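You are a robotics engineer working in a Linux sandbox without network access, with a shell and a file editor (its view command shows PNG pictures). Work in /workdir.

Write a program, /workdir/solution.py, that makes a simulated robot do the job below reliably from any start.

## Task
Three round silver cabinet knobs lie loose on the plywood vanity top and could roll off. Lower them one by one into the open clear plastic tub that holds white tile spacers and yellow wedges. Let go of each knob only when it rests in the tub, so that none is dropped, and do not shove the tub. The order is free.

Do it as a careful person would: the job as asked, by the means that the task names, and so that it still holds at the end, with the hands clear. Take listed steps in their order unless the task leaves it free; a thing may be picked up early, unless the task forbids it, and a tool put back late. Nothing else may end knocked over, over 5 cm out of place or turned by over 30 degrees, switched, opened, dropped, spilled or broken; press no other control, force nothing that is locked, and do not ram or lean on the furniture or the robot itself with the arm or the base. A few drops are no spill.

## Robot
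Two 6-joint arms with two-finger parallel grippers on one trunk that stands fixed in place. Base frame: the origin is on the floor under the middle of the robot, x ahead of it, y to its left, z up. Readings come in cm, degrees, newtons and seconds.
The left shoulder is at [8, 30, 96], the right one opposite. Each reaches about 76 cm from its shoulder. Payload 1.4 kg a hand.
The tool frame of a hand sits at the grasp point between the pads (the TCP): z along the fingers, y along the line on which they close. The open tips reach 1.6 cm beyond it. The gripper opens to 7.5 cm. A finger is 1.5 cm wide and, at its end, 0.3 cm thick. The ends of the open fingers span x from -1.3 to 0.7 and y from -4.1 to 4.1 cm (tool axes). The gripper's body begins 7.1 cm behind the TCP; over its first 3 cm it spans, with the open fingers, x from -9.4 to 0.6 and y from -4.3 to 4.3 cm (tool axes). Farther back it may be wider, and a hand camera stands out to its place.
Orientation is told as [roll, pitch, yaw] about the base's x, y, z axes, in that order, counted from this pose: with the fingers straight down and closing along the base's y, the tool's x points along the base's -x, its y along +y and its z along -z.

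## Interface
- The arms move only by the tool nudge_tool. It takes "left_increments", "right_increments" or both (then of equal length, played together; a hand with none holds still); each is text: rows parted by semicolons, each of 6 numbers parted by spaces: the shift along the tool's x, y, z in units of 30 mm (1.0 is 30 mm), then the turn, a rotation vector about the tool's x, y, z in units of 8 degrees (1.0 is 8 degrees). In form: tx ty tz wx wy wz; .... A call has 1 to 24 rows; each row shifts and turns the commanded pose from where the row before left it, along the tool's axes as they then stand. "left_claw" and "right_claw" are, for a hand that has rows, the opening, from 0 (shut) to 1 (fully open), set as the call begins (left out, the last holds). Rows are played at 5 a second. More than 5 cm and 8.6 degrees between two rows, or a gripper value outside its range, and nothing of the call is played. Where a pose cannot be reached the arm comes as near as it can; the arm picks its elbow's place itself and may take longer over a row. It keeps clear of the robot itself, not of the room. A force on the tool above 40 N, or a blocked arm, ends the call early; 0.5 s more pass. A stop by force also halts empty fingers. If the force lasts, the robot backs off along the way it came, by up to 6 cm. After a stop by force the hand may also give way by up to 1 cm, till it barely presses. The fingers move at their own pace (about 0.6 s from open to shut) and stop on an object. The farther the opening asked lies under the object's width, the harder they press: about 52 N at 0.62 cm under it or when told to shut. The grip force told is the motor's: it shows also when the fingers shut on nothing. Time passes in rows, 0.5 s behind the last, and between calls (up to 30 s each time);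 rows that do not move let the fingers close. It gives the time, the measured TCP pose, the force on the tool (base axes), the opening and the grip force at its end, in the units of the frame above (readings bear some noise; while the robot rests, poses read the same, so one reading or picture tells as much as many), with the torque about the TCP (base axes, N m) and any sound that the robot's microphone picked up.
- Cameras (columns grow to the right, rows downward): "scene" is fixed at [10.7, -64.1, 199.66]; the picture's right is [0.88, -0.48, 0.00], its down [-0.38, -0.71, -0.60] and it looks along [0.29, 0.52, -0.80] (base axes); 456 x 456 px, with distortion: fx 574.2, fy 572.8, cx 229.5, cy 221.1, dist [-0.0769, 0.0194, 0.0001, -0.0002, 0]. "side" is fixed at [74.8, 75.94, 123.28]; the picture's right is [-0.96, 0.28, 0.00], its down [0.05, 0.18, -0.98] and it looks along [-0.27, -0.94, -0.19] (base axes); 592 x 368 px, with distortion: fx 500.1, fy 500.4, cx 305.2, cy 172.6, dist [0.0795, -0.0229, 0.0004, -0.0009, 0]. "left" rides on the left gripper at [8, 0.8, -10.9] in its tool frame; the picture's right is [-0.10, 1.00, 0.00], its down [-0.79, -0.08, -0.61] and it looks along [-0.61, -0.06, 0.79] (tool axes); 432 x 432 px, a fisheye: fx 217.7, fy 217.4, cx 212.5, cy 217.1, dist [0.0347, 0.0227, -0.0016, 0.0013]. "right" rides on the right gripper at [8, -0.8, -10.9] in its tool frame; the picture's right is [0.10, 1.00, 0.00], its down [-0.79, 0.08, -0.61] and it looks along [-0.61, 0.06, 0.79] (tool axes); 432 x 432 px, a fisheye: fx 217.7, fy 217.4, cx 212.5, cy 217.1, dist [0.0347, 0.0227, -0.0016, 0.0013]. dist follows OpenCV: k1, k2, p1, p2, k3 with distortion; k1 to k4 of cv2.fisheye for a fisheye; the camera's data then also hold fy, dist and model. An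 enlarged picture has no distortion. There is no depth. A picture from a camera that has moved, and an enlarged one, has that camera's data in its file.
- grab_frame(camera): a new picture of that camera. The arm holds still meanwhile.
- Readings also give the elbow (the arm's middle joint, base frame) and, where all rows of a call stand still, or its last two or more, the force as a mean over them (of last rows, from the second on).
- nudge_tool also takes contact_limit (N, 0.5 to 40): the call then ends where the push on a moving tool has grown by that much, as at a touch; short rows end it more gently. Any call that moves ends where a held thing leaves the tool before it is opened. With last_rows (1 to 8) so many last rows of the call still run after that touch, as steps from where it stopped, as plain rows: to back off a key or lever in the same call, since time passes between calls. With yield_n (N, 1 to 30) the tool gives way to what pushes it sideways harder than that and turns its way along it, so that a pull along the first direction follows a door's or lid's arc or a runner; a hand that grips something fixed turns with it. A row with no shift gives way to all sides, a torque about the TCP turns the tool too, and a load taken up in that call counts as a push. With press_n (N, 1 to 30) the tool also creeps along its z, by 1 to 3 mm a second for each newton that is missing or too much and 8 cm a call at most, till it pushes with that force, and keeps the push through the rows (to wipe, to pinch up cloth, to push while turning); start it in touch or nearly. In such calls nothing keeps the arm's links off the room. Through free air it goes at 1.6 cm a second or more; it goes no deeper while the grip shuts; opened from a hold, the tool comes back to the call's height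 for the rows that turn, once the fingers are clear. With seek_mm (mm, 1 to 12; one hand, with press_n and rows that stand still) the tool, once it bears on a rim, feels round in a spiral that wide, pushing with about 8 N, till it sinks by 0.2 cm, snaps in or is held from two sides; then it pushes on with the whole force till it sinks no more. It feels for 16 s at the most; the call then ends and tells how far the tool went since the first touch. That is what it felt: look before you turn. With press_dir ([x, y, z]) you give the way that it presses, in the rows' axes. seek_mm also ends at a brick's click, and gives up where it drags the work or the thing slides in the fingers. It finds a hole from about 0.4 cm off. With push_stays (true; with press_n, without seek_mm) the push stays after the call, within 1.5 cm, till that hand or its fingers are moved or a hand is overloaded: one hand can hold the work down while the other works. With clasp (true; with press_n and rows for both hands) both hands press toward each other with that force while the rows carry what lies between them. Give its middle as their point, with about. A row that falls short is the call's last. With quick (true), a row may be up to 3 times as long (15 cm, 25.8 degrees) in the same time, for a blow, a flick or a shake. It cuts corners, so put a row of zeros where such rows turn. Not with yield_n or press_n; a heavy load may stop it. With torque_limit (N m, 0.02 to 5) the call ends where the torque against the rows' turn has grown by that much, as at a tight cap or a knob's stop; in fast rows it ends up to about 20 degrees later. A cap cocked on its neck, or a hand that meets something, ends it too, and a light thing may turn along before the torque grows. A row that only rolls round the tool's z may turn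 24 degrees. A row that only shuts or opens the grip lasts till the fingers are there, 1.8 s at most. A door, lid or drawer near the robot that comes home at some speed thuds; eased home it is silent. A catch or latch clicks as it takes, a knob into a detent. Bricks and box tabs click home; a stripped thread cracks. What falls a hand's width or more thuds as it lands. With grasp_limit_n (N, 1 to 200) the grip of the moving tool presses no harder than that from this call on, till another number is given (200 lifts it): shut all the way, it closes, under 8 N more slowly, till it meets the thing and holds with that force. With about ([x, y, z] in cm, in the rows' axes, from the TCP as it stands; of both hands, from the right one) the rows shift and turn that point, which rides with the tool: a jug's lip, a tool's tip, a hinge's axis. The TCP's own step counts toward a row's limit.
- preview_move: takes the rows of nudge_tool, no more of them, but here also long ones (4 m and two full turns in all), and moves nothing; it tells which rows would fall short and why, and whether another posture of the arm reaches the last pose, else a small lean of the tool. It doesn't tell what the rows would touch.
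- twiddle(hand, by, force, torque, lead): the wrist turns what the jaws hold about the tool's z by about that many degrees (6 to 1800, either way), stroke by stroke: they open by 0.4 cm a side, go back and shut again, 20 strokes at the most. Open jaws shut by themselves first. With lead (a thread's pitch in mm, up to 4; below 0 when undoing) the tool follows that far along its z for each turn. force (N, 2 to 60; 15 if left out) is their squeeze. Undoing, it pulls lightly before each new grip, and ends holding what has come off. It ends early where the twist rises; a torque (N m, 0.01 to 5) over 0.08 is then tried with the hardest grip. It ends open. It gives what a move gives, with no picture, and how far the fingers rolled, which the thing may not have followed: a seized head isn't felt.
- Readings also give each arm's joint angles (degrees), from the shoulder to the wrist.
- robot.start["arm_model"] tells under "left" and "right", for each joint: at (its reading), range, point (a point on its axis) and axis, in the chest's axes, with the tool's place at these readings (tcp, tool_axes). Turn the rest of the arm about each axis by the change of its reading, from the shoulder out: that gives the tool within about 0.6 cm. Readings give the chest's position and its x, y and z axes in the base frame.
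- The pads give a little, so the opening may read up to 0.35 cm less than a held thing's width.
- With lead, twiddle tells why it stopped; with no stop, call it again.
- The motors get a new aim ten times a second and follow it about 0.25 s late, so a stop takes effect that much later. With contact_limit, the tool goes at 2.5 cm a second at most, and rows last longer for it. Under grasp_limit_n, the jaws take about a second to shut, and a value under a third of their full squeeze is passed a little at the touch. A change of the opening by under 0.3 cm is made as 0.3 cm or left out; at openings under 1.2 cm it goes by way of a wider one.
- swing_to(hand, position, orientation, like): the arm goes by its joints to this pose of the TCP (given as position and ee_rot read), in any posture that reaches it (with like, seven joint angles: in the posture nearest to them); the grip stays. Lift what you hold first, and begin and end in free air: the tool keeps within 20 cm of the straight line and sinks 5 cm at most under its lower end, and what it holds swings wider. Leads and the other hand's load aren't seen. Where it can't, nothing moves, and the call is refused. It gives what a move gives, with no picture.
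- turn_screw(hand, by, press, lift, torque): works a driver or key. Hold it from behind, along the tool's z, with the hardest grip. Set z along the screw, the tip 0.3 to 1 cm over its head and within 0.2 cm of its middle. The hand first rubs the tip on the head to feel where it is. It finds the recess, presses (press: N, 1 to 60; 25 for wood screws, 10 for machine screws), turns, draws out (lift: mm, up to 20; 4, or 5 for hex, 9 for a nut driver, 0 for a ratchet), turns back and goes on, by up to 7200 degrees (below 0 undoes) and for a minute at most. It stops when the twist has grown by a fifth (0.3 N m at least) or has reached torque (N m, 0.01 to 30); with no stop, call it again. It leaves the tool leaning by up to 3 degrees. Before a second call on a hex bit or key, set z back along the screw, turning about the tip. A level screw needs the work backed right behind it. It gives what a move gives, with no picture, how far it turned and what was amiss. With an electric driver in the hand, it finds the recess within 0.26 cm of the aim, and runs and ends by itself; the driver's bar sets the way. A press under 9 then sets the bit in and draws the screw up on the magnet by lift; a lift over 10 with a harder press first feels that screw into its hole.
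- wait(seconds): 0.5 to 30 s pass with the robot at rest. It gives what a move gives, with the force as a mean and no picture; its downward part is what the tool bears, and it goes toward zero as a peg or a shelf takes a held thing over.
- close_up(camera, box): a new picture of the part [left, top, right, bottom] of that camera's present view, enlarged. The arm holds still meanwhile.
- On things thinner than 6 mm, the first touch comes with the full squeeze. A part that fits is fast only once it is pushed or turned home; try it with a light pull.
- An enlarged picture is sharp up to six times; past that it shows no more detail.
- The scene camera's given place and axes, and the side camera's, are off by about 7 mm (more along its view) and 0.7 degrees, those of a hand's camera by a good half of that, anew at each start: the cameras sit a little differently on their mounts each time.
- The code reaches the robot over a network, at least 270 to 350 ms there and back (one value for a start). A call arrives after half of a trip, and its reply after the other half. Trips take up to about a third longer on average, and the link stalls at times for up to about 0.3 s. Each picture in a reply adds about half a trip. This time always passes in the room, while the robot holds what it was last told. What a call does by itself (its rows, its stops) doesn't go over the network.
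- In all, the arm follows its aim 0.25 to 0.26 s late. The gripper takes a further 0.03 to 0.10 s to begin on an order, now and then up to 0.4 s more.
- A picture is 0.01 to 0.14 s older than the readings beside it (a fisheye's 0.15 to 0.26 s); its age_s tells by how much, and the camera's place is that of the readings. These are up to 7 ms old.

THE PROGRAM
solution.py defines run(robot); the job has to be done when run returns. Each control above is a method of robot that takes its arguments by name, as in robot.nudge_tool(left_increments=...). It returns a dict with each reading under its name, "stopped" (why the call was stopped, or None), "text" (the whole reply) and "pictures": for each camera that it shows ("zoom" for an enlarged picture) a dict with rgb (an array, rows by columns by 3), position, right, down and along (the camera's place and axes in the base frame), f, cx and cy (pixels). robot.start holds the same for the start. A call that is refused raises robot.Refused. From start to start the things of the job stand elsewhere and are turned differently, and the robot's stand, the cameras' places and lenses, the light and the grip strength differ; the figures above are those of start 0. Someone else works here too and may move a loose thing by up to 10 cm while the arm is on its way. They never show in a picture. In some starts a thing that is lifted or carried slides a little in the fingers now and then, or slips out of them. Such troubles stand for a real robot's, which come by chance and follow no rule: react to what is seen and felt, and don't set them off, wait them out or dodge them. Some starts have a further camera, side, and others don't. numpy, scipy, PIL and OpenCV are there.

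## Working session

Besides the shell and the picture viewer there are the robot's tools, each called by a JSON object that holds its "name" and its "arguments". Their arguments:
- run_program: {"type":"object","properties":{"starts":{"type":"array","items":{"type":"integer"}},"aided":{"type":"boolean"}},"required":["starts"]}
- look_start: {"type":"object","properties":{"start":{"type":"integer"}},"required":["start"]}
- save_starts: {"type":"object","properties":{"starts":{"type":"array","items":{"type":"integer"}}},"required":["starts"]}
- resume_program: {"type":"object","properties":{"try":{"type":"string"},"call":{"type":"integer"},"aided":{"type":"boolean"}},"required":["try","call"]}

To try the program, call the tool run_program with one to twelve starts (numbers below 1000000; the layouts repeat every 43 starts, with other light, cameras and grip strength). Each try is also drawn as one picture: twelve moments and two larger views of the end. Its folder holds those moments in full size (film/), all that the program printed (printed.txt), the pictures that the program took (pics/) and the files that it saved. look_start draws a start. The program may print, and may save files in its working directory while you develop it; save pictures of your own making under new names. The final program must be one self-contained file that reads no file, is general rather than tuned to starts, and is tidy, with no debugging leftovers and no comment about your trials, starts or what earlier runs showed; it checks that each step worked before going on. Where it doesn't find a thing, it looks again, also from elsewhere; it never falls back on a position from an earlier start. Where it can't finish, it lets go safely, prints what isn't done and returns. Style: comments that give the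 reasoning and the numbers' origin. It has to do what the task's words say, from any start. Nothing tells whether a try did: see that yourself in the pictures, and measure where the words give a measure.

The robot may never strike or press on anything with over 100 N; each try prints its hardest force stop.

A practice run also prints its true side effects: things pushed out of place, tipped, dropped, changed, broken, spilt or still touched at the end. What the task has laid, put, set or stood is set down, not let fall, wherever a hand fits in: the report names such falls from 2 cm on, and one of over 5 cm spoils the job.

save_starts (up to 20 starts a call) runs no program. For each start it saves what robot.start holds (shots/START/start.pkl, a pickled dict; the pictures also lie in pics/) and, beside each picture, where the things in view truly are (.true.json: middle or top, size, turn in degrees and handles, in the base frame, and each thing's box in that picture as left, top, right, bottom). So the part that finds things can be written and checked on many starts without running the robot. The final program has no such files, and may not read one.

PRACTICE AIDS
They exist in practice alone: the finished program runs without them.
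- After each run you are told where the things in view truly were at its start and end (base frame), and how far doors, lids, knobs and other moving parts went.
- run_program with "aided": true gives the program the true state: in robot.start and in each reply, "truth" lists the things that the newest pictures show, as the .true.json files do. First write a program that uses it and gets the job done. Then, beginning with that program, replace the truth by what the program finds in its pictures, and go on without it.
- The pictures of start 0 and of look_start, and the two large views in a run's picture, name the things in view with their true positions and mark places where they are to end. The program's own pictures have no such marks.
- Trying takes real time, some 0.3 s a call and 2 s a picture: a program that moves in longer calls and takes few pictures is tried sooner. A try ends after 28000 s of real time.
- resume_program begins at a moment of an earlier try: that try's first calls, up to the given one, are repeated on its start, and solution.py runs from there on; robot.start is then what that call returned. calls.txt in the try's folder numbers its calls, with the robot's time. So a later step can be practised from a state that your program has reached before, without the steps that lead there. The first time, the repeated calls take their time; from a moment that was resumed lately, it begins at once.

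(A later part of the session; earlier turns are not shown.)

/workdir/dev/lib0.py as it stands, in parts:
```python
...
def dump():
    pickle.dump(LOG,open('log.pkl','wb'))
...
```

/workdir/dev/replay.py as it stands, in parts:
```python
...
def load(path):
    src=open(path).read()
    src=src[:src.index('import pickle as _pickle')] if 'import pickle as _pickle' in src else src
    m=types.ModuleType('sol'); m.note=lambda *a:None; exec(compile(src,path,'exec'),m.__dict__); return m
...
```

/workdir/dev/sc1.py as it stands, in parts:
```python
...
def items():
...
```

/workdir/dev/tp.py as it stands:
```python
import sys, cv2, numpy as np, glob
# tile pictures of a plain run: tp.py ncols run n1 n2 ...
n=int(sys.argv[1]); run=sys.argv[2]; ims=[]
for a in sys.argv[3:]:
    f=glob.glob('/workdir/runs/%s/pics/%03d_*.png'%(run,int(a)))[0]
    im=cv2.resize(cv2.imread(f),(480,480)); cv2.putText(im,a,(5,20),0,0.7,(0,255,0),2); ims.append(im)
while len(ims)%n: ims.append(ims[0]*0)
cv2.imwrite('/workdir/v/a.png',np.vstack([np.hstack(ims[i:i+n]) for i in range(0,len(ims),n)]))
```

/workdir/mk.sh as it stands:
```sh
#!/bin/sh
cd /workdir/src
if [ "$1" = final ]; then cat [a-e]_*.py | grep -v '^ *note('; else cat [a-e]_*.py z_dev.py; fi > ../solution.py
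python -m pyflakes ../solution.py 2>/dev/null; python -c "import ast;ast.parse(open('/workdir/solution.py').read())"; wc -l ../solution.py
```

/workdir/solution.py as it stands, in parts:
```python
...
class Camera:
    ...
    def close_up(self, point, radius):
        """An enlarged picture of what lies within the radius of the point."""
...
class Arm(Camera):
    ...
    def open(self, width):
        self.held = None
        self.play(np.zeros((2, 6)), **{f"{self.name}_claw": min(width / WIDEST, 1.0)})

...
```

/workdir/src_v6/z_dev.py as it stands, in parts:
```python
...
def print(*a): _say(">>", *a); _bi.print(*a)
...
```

View /workdir/v/a.png

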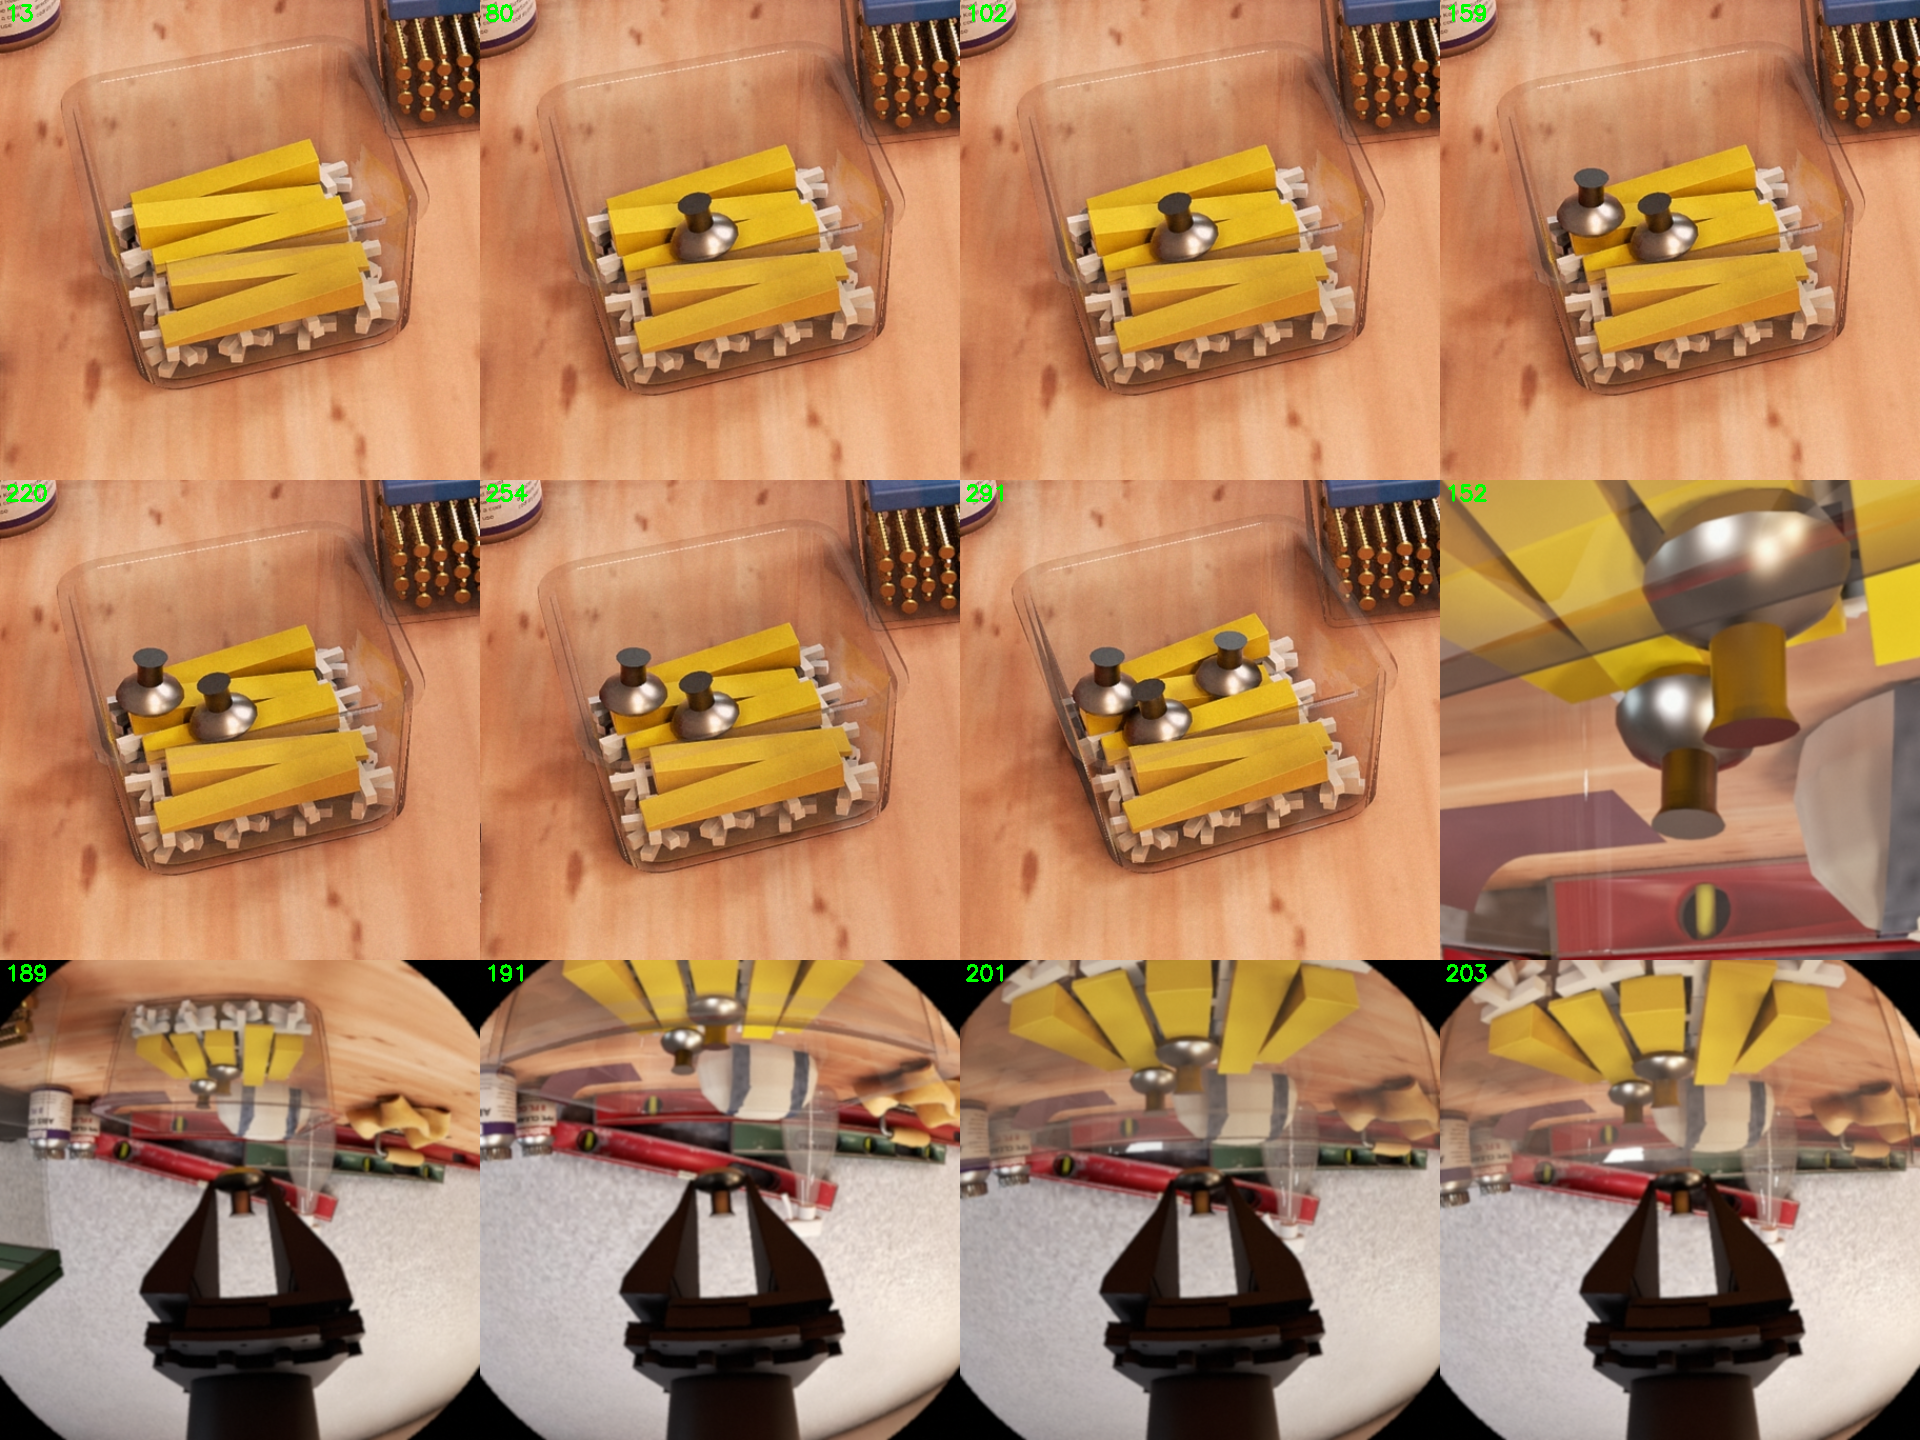

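```bash
cd /workdir && python dev/tp.py 4 040_start25 224 227 230 231 234 236 258 263 266 268 269 284; ls runs/040_start25/film
```

```text
00_0s.png
01_23s.png
02_46s.png
03_72s.png
04_98s.png
05_119s.png
06_144s.png
07_185s.png
08_227s.png
09_285s.png
10_332s.png
11_393s.png
```

View /workdir/v/a.png

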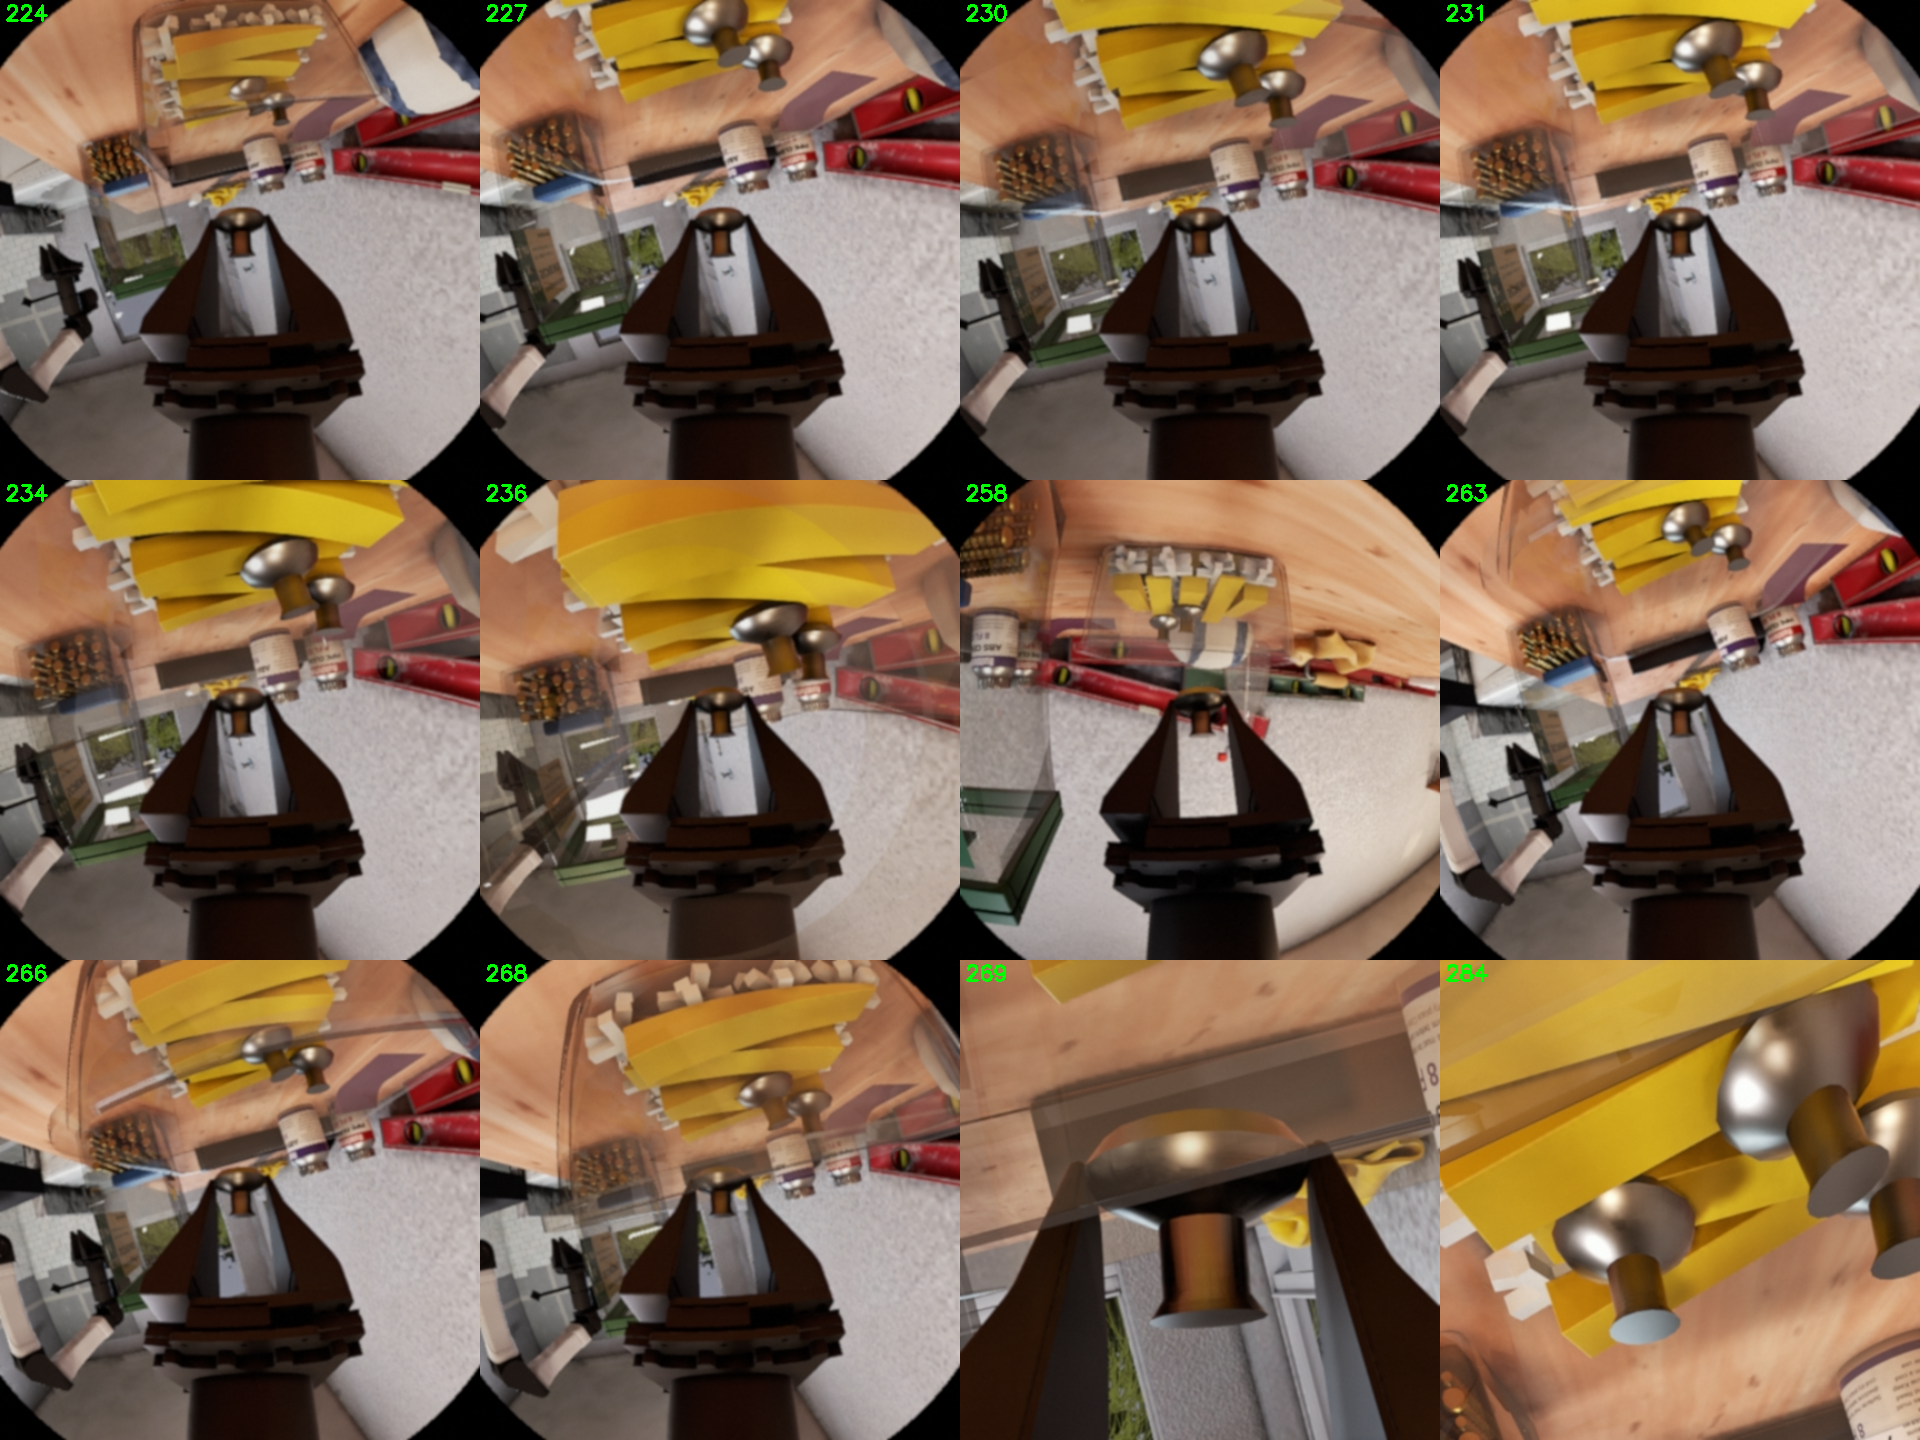

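```bash
cd /workdir && ./mk.sh && cat dev/pl.sh
```

```text
1717 ../solution.py
#!/bin/sh
# compact log: truth only when it changes; no candidates unless asked
python - "$@" <<'P'
import sys,re,glob
d=sorted(glob.glob('/workdir/runs/*'+sys.argv[1]))[-1]; skip=sys.argv[2].split(',') if len(sys.argv)>2 else ['candidate','option']
last=set(); n=''
for l in open(d+'/notes.txt'):
    l=l.rstrip()
    m=re.match(r'#(\d+) (scene|left|right|None)(.*)',l)
    if m:
        n=m.group(1); items=re.findall(r"\('(...)', \[(.*?)\], (.*?)\)",m.group(3)); new=[i for i in items if i not in last]
        last|=set(items)
        if new: print('  TRUE',' '.join('%s[%s]%s'%i for i in new))
        continue
    if 'TEXT' in l and ' None ["' in l and 'out of reach' not in l and 'sound' not in l and l.count('"')<=2 and "joints allow" in l and l.rstrip().endswith(']"]'): continue
    w=l.split()
    if w and w[0] in skip: continue
    print(n,re.sub(r' +',' ',l)[:210])
P
```

{"name": "run_program", "arguments": {"starts": [25,22,20], "aided": true}}

```text
start 25: the program ran to its end; ended at 361 s after 251 calls; force stops 0; side effects: none; picture: runs/041_start25/film.png
truly, at the start (base frame, cm): cabinet knob middle [56.0, 26.3, 90.8], turned -86.0 degrees; clear plastic tub middle [59.3, 0.3, 93.5], turned -170.0 degrees; cabinet knob middle [46.5, 6.1, 90.8], turned 119.0 degrees; cabinet knob middle [53.6, 20.0, 90.8], turned 10.0 degrees; construction screw middle [45.9, -14.5, 90.4], turned -88.0 degrees; construction screw middle [45.9, -14.5, 91.2], turned 92.0 degrees; construction screw middle [45.9, -14.5, 92.0], turned -88.0 degrees; construction screw middle [45.9, -14.5, 92.8], turned 91.0 degrees; construction screw middle [47.0, -15.1, 90.4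], turned 92.0 degrees; construction screw middle [47.0, -15.1, 91.2], turned -88.0 degrees; construction screw middle [45.9, -14.5, 93.6], turned -88.0 degrees; construction screw middle [47.0, -15.1, 92.0], turned 92.0 degrees; construction screw middle [47.0, -15.1, 92.8], turned -88.0 degrees; construction screw middle [47.0, -15.1, 93.6], turned 91.0 degrees; bit holder middle [48.6, -16.5, 94.7], turned -88.0 degrees; construction screw middle [48.0, -14.4, 90.4], turned -89.0 degrees
truly, at the end (base frame, cm): cabinet knob middle [63.6, -1.1, 94.0], turned -78.0 degrees; clear plastic tub middle [59.3, 0.3, 93.5], turned -170.0 degrees; cabinet knob middle [60.1, 0.3, 93.5], turned 124.0 degrees; cabinet knob middle [62.7, 2.9, 94.1], turned 5.0 degrees; construction screw middle [45.9, -14.5, 93.6], turned -88.0 degrees; bit holder middle [48.6, -16.5, 94.7], turned -88.0 degrees
truly, parts that move: screw box lid turns from 0 (shut) to 168 (open) degrees: -0 at the start, -0 to -0 on the way, -0 at the end; left chest top drawer slides from 0 (shut) to 412 (open) mm: 0 at the start, 0 to 0 on the way, 0 at the end
3 of 3 knobs were set down in the tub.

start 22: the program ran to its end; ended at 315 s after 198 calls; force stops 0; side effects: none; picture: runs/041_start22/film.png
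truly, at the start (base frame, cm): cabinet knob middle [60.3, 19.9, 90.8], turned 38.0 degrees; clear plastic tub middle [63.8, 1.7, 93.5], turned 107.0 degrees; cabinet knob middle [61.0, -12.1, 90.8], turned 22.0 degrees; cabinet knob middle [46.8, -6.1, 90.8], turned -173.0 degrees; construction screw middle [50.9, -24.5, 92.8], turned 91.0 degrees; construction screw middle [50.9, -24.5, 93.6], turned -88.0 degrees; construction screw middle [53.0, -24.4, 90.4], turned -89.0 degrees; construction screw middle [53.0, -24.4, 91.2], turned 92.0 degrees; construction screw middle [54.0, -25.0, 90.4], turned 92.0 degrees; bit holder middle [53.6, -26.5, 94.7], turned -88.0 degrees; construction screw middle [54.0, -25.0, 91.2], turned -88.0 degrees; construction screw middle [54.0, -25.0, 93.6], turned 92.0 degrees; screw box middle [53.5, -24.7, 98.0], turned -88.0 degrees; construction screw middle [55.0, -24.3, 90.4], turned -88.0 degrees; construction screw middle [55.0, -24.3, 91.2], turned 91.0 degrees; construction screw middle [55.0, -24.3, 92.0], turned -88.0 degrees
truly, at the end (base frame, cm): cabinet knob middle [67.1, -0.6, 94.0], turned 3.0 degrees; clear plastic tub middle [63.8, 1.7, 93.5], turned 107.0 degrees; cabinet knob middle [65.7, 3.7, 93.6], turned 38.0 degrees; cabinet knob middle [63.6, 0.6, 93.6], turned 175.0 degrees; construction screw middle [50.9, -24.5, 93.6], turned -88.0 degrees; construction screw middle [50.9, -24.5, 92.8], turned 91.0 degrees; construction screw middle [50.9, -24.5, 92.0], turned -88.0 degrees; construction screw middle [50.9, -24.5, 91.2], turned 92.0 degrees; construction screw middle [50.9, -24.5, 90.4], turned -88.0 degrees; construction screw middle [52.0, -25.1, 92.8], turned -88.0 degrees; construction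 screw middle [52.0, -25.1, 92.0], turned 92.0 degrees; construction screw middle [52.0, -25.1, 91.2], turned -88.0 degrees; construction screw middle [52.0, -25.1, 90.4], turned 92.0 degrees; bit holder middle [53.6, -26.5, 94.7], turned -88.0 degrees; construction screw middle [53.0, -24.4, 93.6], turned -89.0 degrees; construction screw middle [53.0, -24.4, 92.8], turned 92.0 degrees
truly, parts that move: screw box lid turns from 0 (shut) to 168 (open) degrees: -0 at the start, -0 to -0 on the way, -0 at the end
Setback: the knob is not where it was.
3 of 3 knobs were set down in the tub.

start 20: the program ran to its end; ended at 264 s after 177 calls; force stops 0; side effects: none; picture: runs/041_start20/film.png
truly, at the start (base frame, cm): cabinet knob middle [55.7, 21.9, 90.8], turned 16.0 degrees; clear plastic tub middle [61.3, 6.7, 93.5], turned 20.0 degrees; cabinet knob middle [48.2, 6.7, 90.8], turned -96.0 degrees; cabinet knob middle [41.9, 13.8, 90.8], turned 108.0 degrees; construction screw middle [45.9, -14.5, 90.4], turned -88.0 degrees; construction screw middle [45.9, -14.5, 91.2], turned 92.0 degrees; construction screw middle [45.9, -14.5, 92.0], turned -88.0 degrees; construction screw middle [45.9, -14.5, 92.8], turned 91.0 degrees; construction screw middle [47.0, -15.1, 90.4], turned 92.0 degrees; construction screw middle [47.0, -15.1, 91.2], turned -88.0 degrees; construction screw middle [45.9, -14.5, 93.6], turned -88.0 degrees; construction screw middle [47.0, -15.1, 92.0], turned 92.0 degrees; construction screw middle [47.0, -15.1, 92.8], turned -88.0 degrees; construction screw middle [47.0, -15.1, 93.6], turned 91.0 degrees; bit holder middle [48.6, -16.5, 94.7], turned -88.0 degrees; construction screw middle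 [48.0, -14.4, 90.4], turned -89.0 degrees
truly, at the end (base frame, cm): cabinet knob middle [60.5, 6.5, 93.4], turned -50.0 degrees; clear plastic tub middle [61.3, 6.7, 93.5], turned 20.0 degrees; cabinet knob middle [64.0, 8.7, 93.9], turned -78.0 degrees; cabinet knob middle [63.9, 4.5, 93.7], turned 127.0 degrees
3 of 3 knobs were set down in the tub.
```

```bash
cd /workdir && cat > dev/probe.py <<'EOF'
import numpy as np, pickle
def run(robot):
    s=robot.start
    for k in ("clock","left_position","left_ee_rot","left_force","left_gripper_width","left_joint angles","right_position","right_ee_rot"): print(k, s.get(k))
    out=[s]
    for kw in (dict(camera="scene"),dict(camera="left"),dict(camera="right")):
        r=robot.grab_frame(**kw); out.append(r)
        print(kw,[(t["name"][:3], t["centre"], t.get("tilt"), t.get("yaw")) for t in r.get("truth",[]) if "knob" in t["name"] or "tub" in t["name"]])
    try:
        r=robot.grab_frame(camera="side"); out.append(r)
        import cv2
        p=r["pictures"]["side"]; c=np.array([60,0,97.])-p["position"]
        u=p["cx"]+p["f"]*(c@np.array(p["right"]))/(c@np.array(p["along"])); v=p["cy"]+p["f"]*(c@np.array(p["down"]))/(c@np.array(p["along"]))
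        out.append(robot.close_up(camera="side",box=[int(u-90),int(max(v-100,0)),int(u+90),int(v+80)]))
    except Exception as e: print(e)
    p=s["pictures"].get("scene") or out[1]["pictures"]["scene"]; c=np.array([60,0,97.])-p["position"]
    u=p["cx"]+p["f"]*(c@np.array(p["right"]))/(c@np.array(p["along"])); v=p["cy"]+p["f"]*(c@np.array(p["down"]))/(c@np.array(p["along"]))
    out.append(robot.close_up(camera="scene",box=[int(u-60),int(v-60),int(u+60),int(v+60)]))
    pickle.dump(out,open("probe.pkl","wb"))
EOF
cp dev/probe.py solution.py
```

```text
(no output)
```

{"name": "resume_program", "arguments": {"try": "040_start25", "call": 244, "aided": true}}

```text
start 25: the program ran to its end; ended at 373 s after 6 calls; force stops 0; side effects: knob is still touched; spacer tub is still touched; picture: runs/042_start25/film.png
truly, at the start (base frame, cm): cabinet knob middle [56.0, 26.3, 90.8], turned -86.0 degrees; clear plastic tub middle [59.3, 0.3, 93.5], turned -170.0 degrees; cabinet knob middle [46.5, 6.1, 90.8], turned 119.0 degrees; cabinet knob middle [53.6, 20.0, 90.8], turned 10.0 degrees; construction screw middle [45.9, -14.5, 90.4], turned -88.0 degrees; construction screw middle [45.9, -14.5, 91.2], turned 92.0 degrees; construction screw middle [45.9, -14.5, 92.0], turned -88.0 degrees; construction screw middle [45.9, -14.5, 92.8], turned 91.0 degrees; construction screw middle [47.0, -15.1, 90.4], turned 92.0 degrees; construction screw middle [47.0, -15.1, 91.2], turned -88.0 degrees; construction screw middle [45.9, -14.5, 93.6], turned -88.0 degrees; construction screw middle [47.0, -15.1, 92.0], turned 92.0 degrees; construction screw middle [47.0, -15.1, 92.8], turned -88.0 degrees; construction screw middle [47.0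, -15.1, 93.6], turned 91.0 degrees; bit holder middle [48.6, -16.5, 94.7], turned -88.0 degrees; construction screw middle [48.0, -14.4, 90.4], turned -89.0 degrees
truly, at the end (base frame, cm): cabinet knob middle [57.6, -2.9, 93.4], turned -169.0 degrees; clear plastic tub middle [59.1, -0.3, 93.5], turned -167.0 degrees; cabinet knob middle [60.2, 0.0, 93.4], turned 126.0 degrees; cabinet knob middle [63.3, -1.7, 94.0], turned 16.0 degrees; levelling wedge middle [59.2, -0.1, 92.2], turned -170.0 degrees; tile spacer middle [55.1, -2.7, 91.2], turned -160.0 degrees; levelling wedge middle [60.2, -4.9, 92.2], turned -167.0 degrees; tile spacer middle [55.2, -2.8, 90.7], turned -144.0 degrees; levelling wedge middle [60.2, -2.6, 92.2], turned 13.0 degrees; tile spacer middle [55.1, -2.8, 90.2], turned -152.0 degrees; tile spacer middle [54.4, 0.4, 91.2], turned -167.0 degrees; tile spacer middle [54.4, 0.3, 90.7], turned -133.0 degrees; levelling wedge middle [58.0, 2.2, 92.2], turned 11.0 degrees; tile spacer middle [54.4, 0.4, 90.2], turned 158.0 degrees; tile spacer middle [63.7, -0.9, 91.2], turned -155.0 degrees; tile spacer middle [56.5, 4.0, 91.2], turned -162.0 degrees
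truly, parts that move: screw box lid turns from 0 (shut) to 168 (open) degrees: -0 at the start, -0 to -0 on the way, -0 at the end; left chest top drawer slides from 0 (shut) to 412 (open) mm: 0 at the start, 0 to 0 on the way, 0 at the end
clock 370.1
left_position [58.12, -2.33, 93.05]
left_ee_rot [6.5, -49.6, -85.4]
left_force [-12.4, 4.7, -1.6]
left_gripper_width 3.04
left_joint angles [24.7, 62.1, 0.0, 30.8, 51.1, 52.8, -45.2]
right_position [17.65, -49.73, 98.11]
right_ee_rot [-0.1, -5.8, -59.5]
{'camera': 'scene'} [('cab', [57.6, -2.9, 93.4], 14, -169.0), ('cle', [59.1, -0.3, 93.5], 0, -167.0), ('cab', [60.2, 0.0, 93.5], 7, 126.0), ('cab', [63.3, -1.7, 94.0], 7, 16.0)]
{'camera': 'left'} [('cab', [57.6, -2.9, 93.4], 14, -169.0), ('cle', [59.1, -0.3, 93.5], 0, -167.0), ('cab', [60.2, 0.0, 93.4], 7, 126.0), ('cab', [63.3, -1.7, 94.0], 7, 16.0)]
{'camera': 'right'} [('cab', [57.6, -2.9, 93.4], 14, -169.0), ('cle', [59.1, -0.3, 93.5], 0, -167.0), ('cab', [60.2, 0.0, 93.4], 7, 126.0), ('cab', [63.3, -1.7, 94.0], 7, 16.0)]
```

```bash
cd /workdir && ls runs/042_start25/pics; python - <<'EOF'
import pickle, cv2, numpy as np
o=pickle.load(open('runs/042_start25/probe.pkl','rb'))
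ims=[]
for r in o[1:]:
    for k,p in r['pictures'].items():
        if k in('left','zoom'): ims.append(cv2.resize(np.ascontiguousarray(p['rgb'][...,::-1]),(640,640)))
cv2.imwrite('v/a.png',np.hstack(ims))
EOF
```

```text
283_scene.json
283_scene.png
284_left.json
284_left.png
285_right.json
285_right.png
286_side.json
286_side.png
287_zoom.json
287_zoom.png
288_zoom.json
288_zoom.png
```

View /workdir/v/a.png

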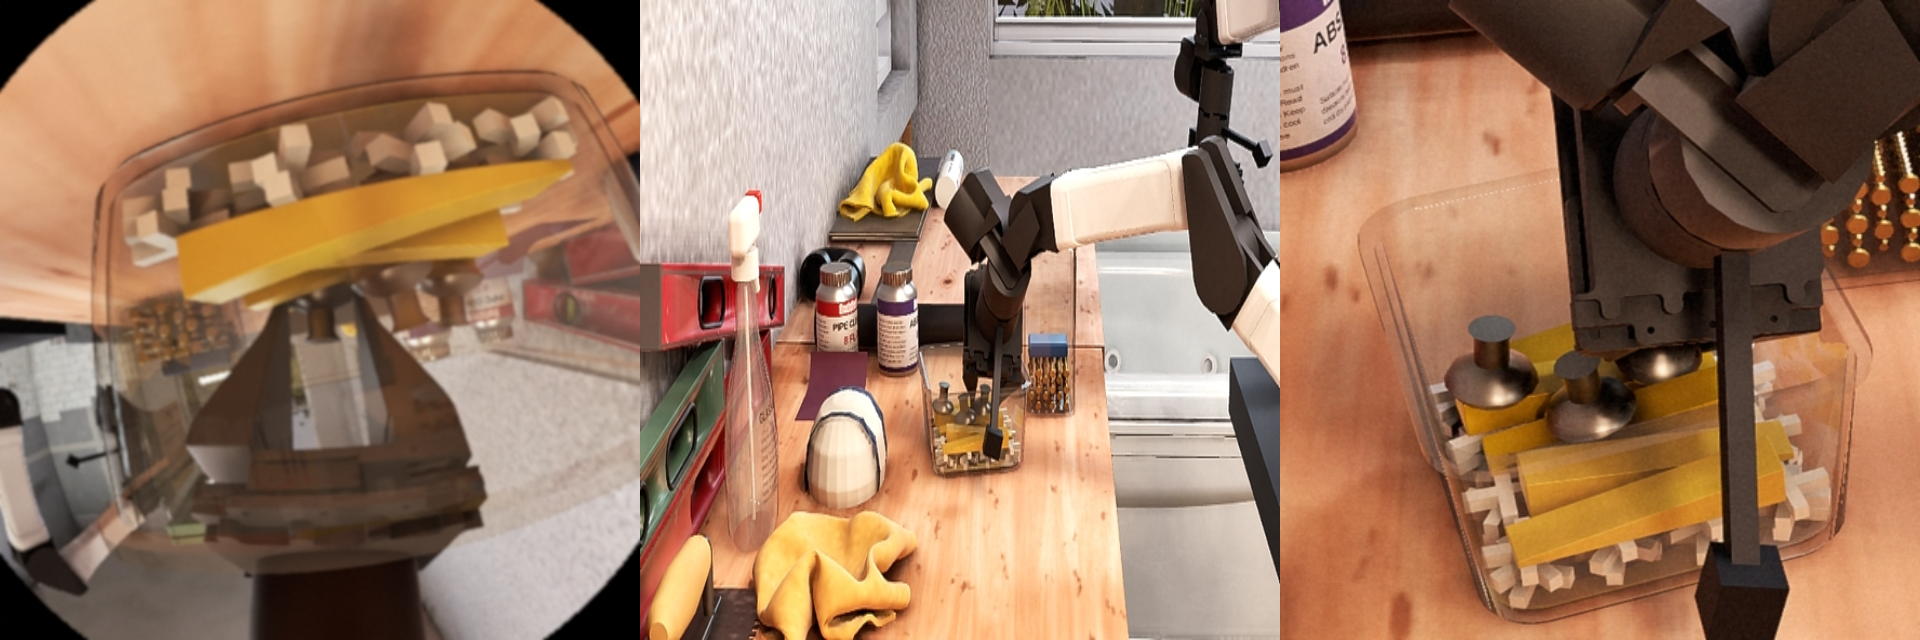

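{"name": "resume_program", "arguments": {"try": "040_start25", "call": 181, "aided": true}}

```text
start 25: the program ran to its end; ended at 276 s after 6 calls; force stops 0; side effects: knob is still touched; knob is still touched; picture: runs/043_start25/film.png
truly, at the start (base frame, cm): cabinet knob middle [56.0, 26.3, 90.8], turned -86.0 degrees; clear plastic tub middle [59.3, 0.3, 93.5], turned -170.0 degrees; cabinet knob middle [46.5, 6.1, 90.8], turned 119.0 degrees; cabinet knob middle [53.6, 20.0, 90.8], turned 10.0 degrees; construction screw middle [45.9, -14.5, 90.4], turned -88.0 degrees; construction screw middle [45.9, -14.5, 91.2], turned 92.0 degrees; construction screw middle [45.9, -14.5, 92.0], turned -88.0 degrees; construction screw middle [45.9, -14.5, 92.8], turned 91.0 degrees; construction screw middle [47.0, -15.1, 90.4], turned 92.0 degrees; construction screw middle [47.0, -15.1, 91.2], turned -88.0 degrees; construction screw middle [45.9, -14.5, 93.6], turned -88.0 degrees; construction screw middle [47.0, -15.1, 92.0], turned 92.0 degrees; construction screw middle [47.0, -15.1, 92.8], turned -88.0 degrees; construction screw middle [47.0, -15.1, 93.6], turned 91.0 degrees; bit holder middle [48.6, -16.5, 94.7], turned -88.0 degrees; construction screw middle [48.0, -14.4, 90.4], turned -89.0 degrees
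truly, at the end (base frame, cm): cabinet knob middle [62.5, 0.9, 96.3], turned -80.0 degrees; clear plastic tub middle [59.3, 0.3, 93.5], turned -170.0 degrees; cabinet knob middle [60.4, 0.4, 93.5], turned 125.0 degrees; cabinet knob middle [63.5, -1.3, 94.0], turned 13.0 degrees; levelling wedge middle [60.2, -2.1, 92.2], turned 10.0 degrees; tile spacer middle [60.5, 2.1, 91.2], turned -177.0 degrees; levelling wedge middle [58.4, 2.8, 92.2], turned 8.0 degrees; levelling wedge middle [59.5, 0.3, 92.2], turned -171.0 degrees; tile spacer middle [63.4, 2.7, 91.2], turned -175.0 degrees; tile spacer middle [63.9, -0.5, 91.2], turned -158.0 degrees; tile spacer middle [63.4, 2.5, 90.7], turned 156.0 degrees; tile spacer middle [63.9, -0.6, 90.7], turned -148.0 degrees; tile spacer middle [63.4, 2.5, 90.2], turned 152.0 degrees; tile spacer middle [63.9, -0.5, 90.2], turned 169.0 degrees; tile spacer middle [57.6, 1.6, 91.2], turned -173.0 degrees; tile spacer middle [58.1, -1.5, 91.2], turned -169.0 degrees
truly, parts that move: screw box lid turns from 0 (shut) to 168 (open) degrees: -0 at the start, -0 to -0 on the way, -0 at the end; left chest top drawer slides from 0 (shut) to 412 (open) mm: 0 at the start, 0 to 0 on the way, 0 at the end
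clock 273.3
left_position [62.78, 1.18, 95.63]
left_ee_rot [2.5, -58.6, 7.8]
left_force [-11.3, 8.5, -1.2]
left_gripper_width 3.04
left_joint angles [34.6, 56.9, 0.0, 41.1, 32.9, 127.4, 26.3]
right_position [17.64, -49.72, 98.12]
right_ee_rot [-0.1, -5.8, -59.6]
{'camera': 'scene'} [('cab', [62.5, 0.9, 96.3], 21, -80.0), ('cle', [59.3, 0.3, 93.5], 0, -170.0), ('cab', [60.4, 0.4, 93.5], 7, 125.0), ('cab', [63.5, -1.3, 94.0], 7, 13.0)]
{'camera': 'left'} [('cab', [62.5, 0.9, 96.3], 21, -80.0), ('cle', [59.3, 0.3, 93.5], 0, -170.0), ('cab', [60.4, 0.4, 93.5], 7, 125.0), ('cab', [63.5, -1.3, 94.0], 7, 13.0)]
{'camera': 'right'} [('cab', [62.5, 0.9, 96.3], 21, -80.0), ('cle', [59.3, 0.3, 93.5], 0, -170.0), ('cab', [60.4, 0.4, 93.5], 7, 125.0), ('cab', [63.5, -1.3, 94.0], 7, 13.0)]
```

{"name": "resume_program", "arguments": {"try": "040_start25", "call": 213, "aided": true}}

```text
start 25: the program ran to its end; ended at 322 s after 6 calls; force stops 0; side effects: spacer tub is still touched; knob is still touched; picture: runs/044_start25/film.png
truly, at the start (base frame, cm): cabinet knob middle [56.0, 26.3, 90.8], turned -86.0 degrees; clear plastic tub middle [59.3, 0.3, 93.5], turned -170.0 degrees; cabinet knob middle [46.5, 6.1, 90.8], turned 119.0 degrees; cabinet knob middle [53.6, 20.0, 90.8], turned 10.0 degrees; construction screw middle [45.9, -14.5, 90.4], turned -88.0 degrees; construction screw middle [45.9, -14.5, 91.2], turned 92.0 degrees; construction screw middle [45.9, -14.5, 92.0], turned -88.0 degrees; construction screw middle [45.9, -14.5, 92.8], turned 91.0 degrees; construction screw middle [47.0, -15.1, 90.4], turned 92.0 degrees; construction screw middle [47.0, -15.1, 91.2], turned -88.0 degrees; construction screw middle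 [45.9, -14.5, 93.6], turned -88.0 degrees; construction screw middle [47.0, -15.1, 92.0], turned 92.0 degrees; construction screw middle [47.0, -15.1, 92.8], turned -88.0 degrees; construction screw middle [47.0, -15.1, 93.6], turned 91.0 degrees; bit holder middle [48.6, -16.5, 94.7], turned -88.0 degrees; construction screw middle [48.0, -14.4, 90.4], turned -89.0 degrees
truly, at the end (base frame, cm): cabinet knob middle [59.7, -5.5, 94.1], turned -159.0 degrees; clear plastic tub middle [59.5, -0.3, 93.5], turned -169.0 degrees; cabinet knob middle [60.5, -0.2, 93.5], turned 126.0 degrees; cabinet knob middle [63.6, -1.8, 94.0], turned 14.0 degrees; levelling wedge middle [60.4, -5.0, 92.2], turned -168.0 degrees; levelling wedge middle [60.4, -2.7, 92.2], turned 12.0 degrees; tile spacer middle [56.0, -5.9, 91.2], turned -157.0 degrees; tile spacer middle [55.9, -5.9, 90.7], turned 169.0 degrees; levelling wedge middle [59.7, -0.3, 92.2], turned -170.0 degrees; tile spacer middle [55.4, -2.7, 91.2], turned -161.0 degrees; tile spacer middle [55.5, -2.8, 90.7], turned -146.0 degrees; tile spacer middle [64.7, -4.1, 91.2], turned -169.0 degrees; tile spacer middle [55.5, -2.8, 90.2], turned -153.0 degrees; tile spacer middle [64.7, -4.1, 90.7], turned -147.0 degrees; tile spacer middle [64.7, -4.1, 90.2], turned -129.0 degrees; tile spacer middle [64.1, -1.1, 91.2], turned -157.0 degrees
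clock 318.7
left_position [60.11, -4.96, 93.52]
left_ee_rot [4.3, -55.2, -73.4]
left_force [3.9, -1.3, 4.7]
left_gripper_width 3.04
left_joint angles [26.4, 60.7, 0.0, 36.9, 35.3, 56.8, -29.9]
right_position [17.63, -49.73, 98.11]
right_ee_rot [-0.1, -5.8, -59.5]
{'camera': 'scene'} [('cab', [59.7, -5.5, 94.1], 18, -159.0), ('cle', [59.4, -0.3, 93.5], 0, -169.0), ('cab', [60.5, -0.1, 93.5], 7, 126.0), ('cab', [63.6, -1.8, 94.0], 7, 14.0)]
{'camera': 'left'} [('cab', [59.7, -5.5, 94.1], 18, -159.0), ('cle', [59.4, -0.3, 93.5], 0, -169.0), ('cab', [60.5, -0.1, 93.5], 7, 126.0), ('cab', [63.6, -1.8, 94.0], 7, 14.0)]
{'camera': 'right'} [('cab', [59.7, -5.5, 94.1], 18, -159.0), ('cle', [59.4, -0.3, 93.5], 0, -169.0), ('cab', [60.5, -0.2, 93.5], 7, 126.0), ('cab', [63.6, -1.8, 94.0], 7, 14.0)]
```

```bash
cd /workdir && awk '{printf "%s:%s:%s ", $1,$2,substr($4,1,1)}' runs/040_start22/calls.txt; echo; ls runs/040_start22/pics/*.png | xargs -n1 basename | tr '\n' ' '
```

```text
1:0.3:c 2:2.3:n 3:4.3:n 4:7.6:n 5:8.1:c 6:10.0:n 7:12.0:n 8:15.4:n 9:15.7:g 10:16.5:c 11:17.5:c 12:18.1:c 13:19.3:c 14:20.4:c 15:21.4:c 16:22.5:c 17:26.1:n 18:30.9:n 19:33.4:n 20:33.9:c 21:36.2:n 22:37.7:n 23:38.1:c 24:38.9:c 25:41.1:n 26:41.5:c 27:43.2:n 28:43.6:c 29:45.2:n 30:46.4:n 31:46.8:c 32:49.8:n 33:51.2:n 34:52.7:n 35:53.1:c 36:56.8:n 37:59.3:n 38:61.1:n 39:61.5:c 40:62.2:g 41:67.3:n 42:68.7:n 43:69.1:g 44:71.3:n 45:72.6:n 46:73.1:g 47:75.2:n 48:75.6:g 49:76.2:c 50:77.9:n 51:79.3:n 52:80.4:n 53:81.6:n 54:82.7:n 55:83.8:n 56:84.9:n 57:86.0:n 58:87.2:n 59:89.0:n 60:92.0:n 61:93.3:n 62:93.7:c 63:97.7:n 64:99.0:n 65:104.6:n 66:104.9:g 67:105.7:c 68:106.6:c 69:107.2:c 70:108.4:c 71:112.8:n 72:116.4:n 73:119.7:n 74:120.1:c 75:127.2:n 76:132.9:n 77:133.4:g 78:134.2:c 79:135.1:c 80:135.8:c 81:136.8:c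 82:140.6:n 83:144.1:n 84:147.4:n 85:149.8:n 86:150.2:c 87:152.4:n 88:152.8:c 89:153.5:c 90:155.4:n 91:156.6:n 92:157.7:n 93:158.1:c 94:159.8:n 95:160.2:c 96:161.8:n 97:163.1:n 98:164.2:n 99:164.6:c 100:167.4:n 101:168.9:n 102:170.4:n 103:171.8:n 104:172.3:c 105:176.5:n 106:178.1:n 107:181.2:n 108:181.6:c 109:182.3:g 110:186.5:n 111:186.9:g 112:188.3:n 113:190.1:n 114:190.5:g 115:192.2:n 116:192.6:g 117:193.2:c 118:195.1:n 119:196.4:n 120:197.7:n 121:198.8:n 122:200.0:n 123:201.1:n 124:202.2:n 125:203.4:n 126:205.7:n 127:208.2:n 128:209.8:n 129:210.2:c 130:214.9:n 131:216.2:n 132:219.8:n 133:223.1:n 134:223.6:g 135:224.3:c 136:225.2:c 137:225.9:c 138:229.2:n 139:234.4:n 140:234.8:c 141:235.9:c 142:238.1:n 143:239.3:n 144:239.7:c 145:241.3:n 146:241.8:c 147:243.4:n 148:244.7:n 149:245.1:c 150:246.8:n 151:248.2:n 152:249.3:n 153:250.5:n 154:251.6:n 155:252.7:n 156:253.1:c 157:254.5:n 158:255.7:n 159:256.2:c 160:259.1:n 161:260.8:n 162:262.4:n 163:263.8:n 164:264.1:c 165:269.9:n 166:271.6:n 167:272.9:n 168:273.2:c 169:273.9:g 170:279.1:n 171:281.7:n 172:282.1:g 173:284.1:n 174:285.8:n 175:286.2:g 176:288.1:n 177:288.5:g 178:289.1:c 179:291.1:n 180:292.5:n 181:293.8:n 182:294.9:n 183:296.0:n 184:297.1:n 185:298.3:n 186:299.4:n 187:300.6:n 188:303.3:n 189:305.4:n 190:306.8:n 191:308.9:n 192:311.0:n 193:312.3:n 194:313.8:n 195:314.2:g 196:314.9:c 197:318.8:n 198:323.2:n 199:323.6:c 200:324.2:g 201:328.1:n 202:328.5:g 203:330.8:n 204:332.1:n 205:332.5:g 206:334.5:n 207:334.9:g 208:335.6:c 209:337.3:n 210:338.7:n 211:340.2:n 212:341.2:n 213:342.4:n 214:343.5:n 215:344.6:n 216:345.7:n 217:347.2:n 218:349.8:n 219:351.1:n 220:351.5:c 221:354.8:n 222:359.3:n 223:363.8:n 224:365.1:n 225:365.5:g 226:366.3:c 227:367.2:c 228:368.0:c 
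000_left.png 000_right.png 000_scene.png 000_side.png 001_zoom.png 006_zoom.png 011_scene.png 012_zoom.png 013_zoom.png 014_zoom.png 015_zoom.png 016_zoom.png 017_zoom.png 019_zoom.png 024_zoom.png 028_zoom.png 029_zoom.png 031_zoom.png 034_zoom.png 037_zoom.png 043_zoom.png 048_zoom.png 049_right.png 053_right.png 057_right.png 059_right.png 060_zoom.png 076_zoom.png 082_scene.png 083_zoom.png 084_zoom.png 085_zoom.png 086_zoom.png 092_zoom.png 096_scene.png 097_zoom.png 098_zoom.png 099_zoom.png 100_zoom.png 107_zoom.png 109_zoom.png 110_zoom.png 115_zoom.png 117_zoom.png 121_zoom.png 127_zoom.png 132_zoom.png 133_right.png 136_right.png 139_right.png 141_right.png 142_zoom.png 156_zoom.png 162_scene.png 163_zoom.png 164_zoom.png 165_zoom.png 168_zoom.png 169_zoom.png 173_zoom.png 175_zoom.png 178_zoom.png 186_zoom.png 189_zoom.png 195_zoom.png 199_zoom.png 200_left.png 204_left.png 207_left.png 209_left.png 210_zoom.png 229_scene.png 230_zoom.png 233_zoom.png 234_left.png 236_left.png 240_left.png 242_left.png 243_zoom.png 256_zoom.png 261_scene.png 262_zoom.png 263_zoom.png 264_zoom.png 
```

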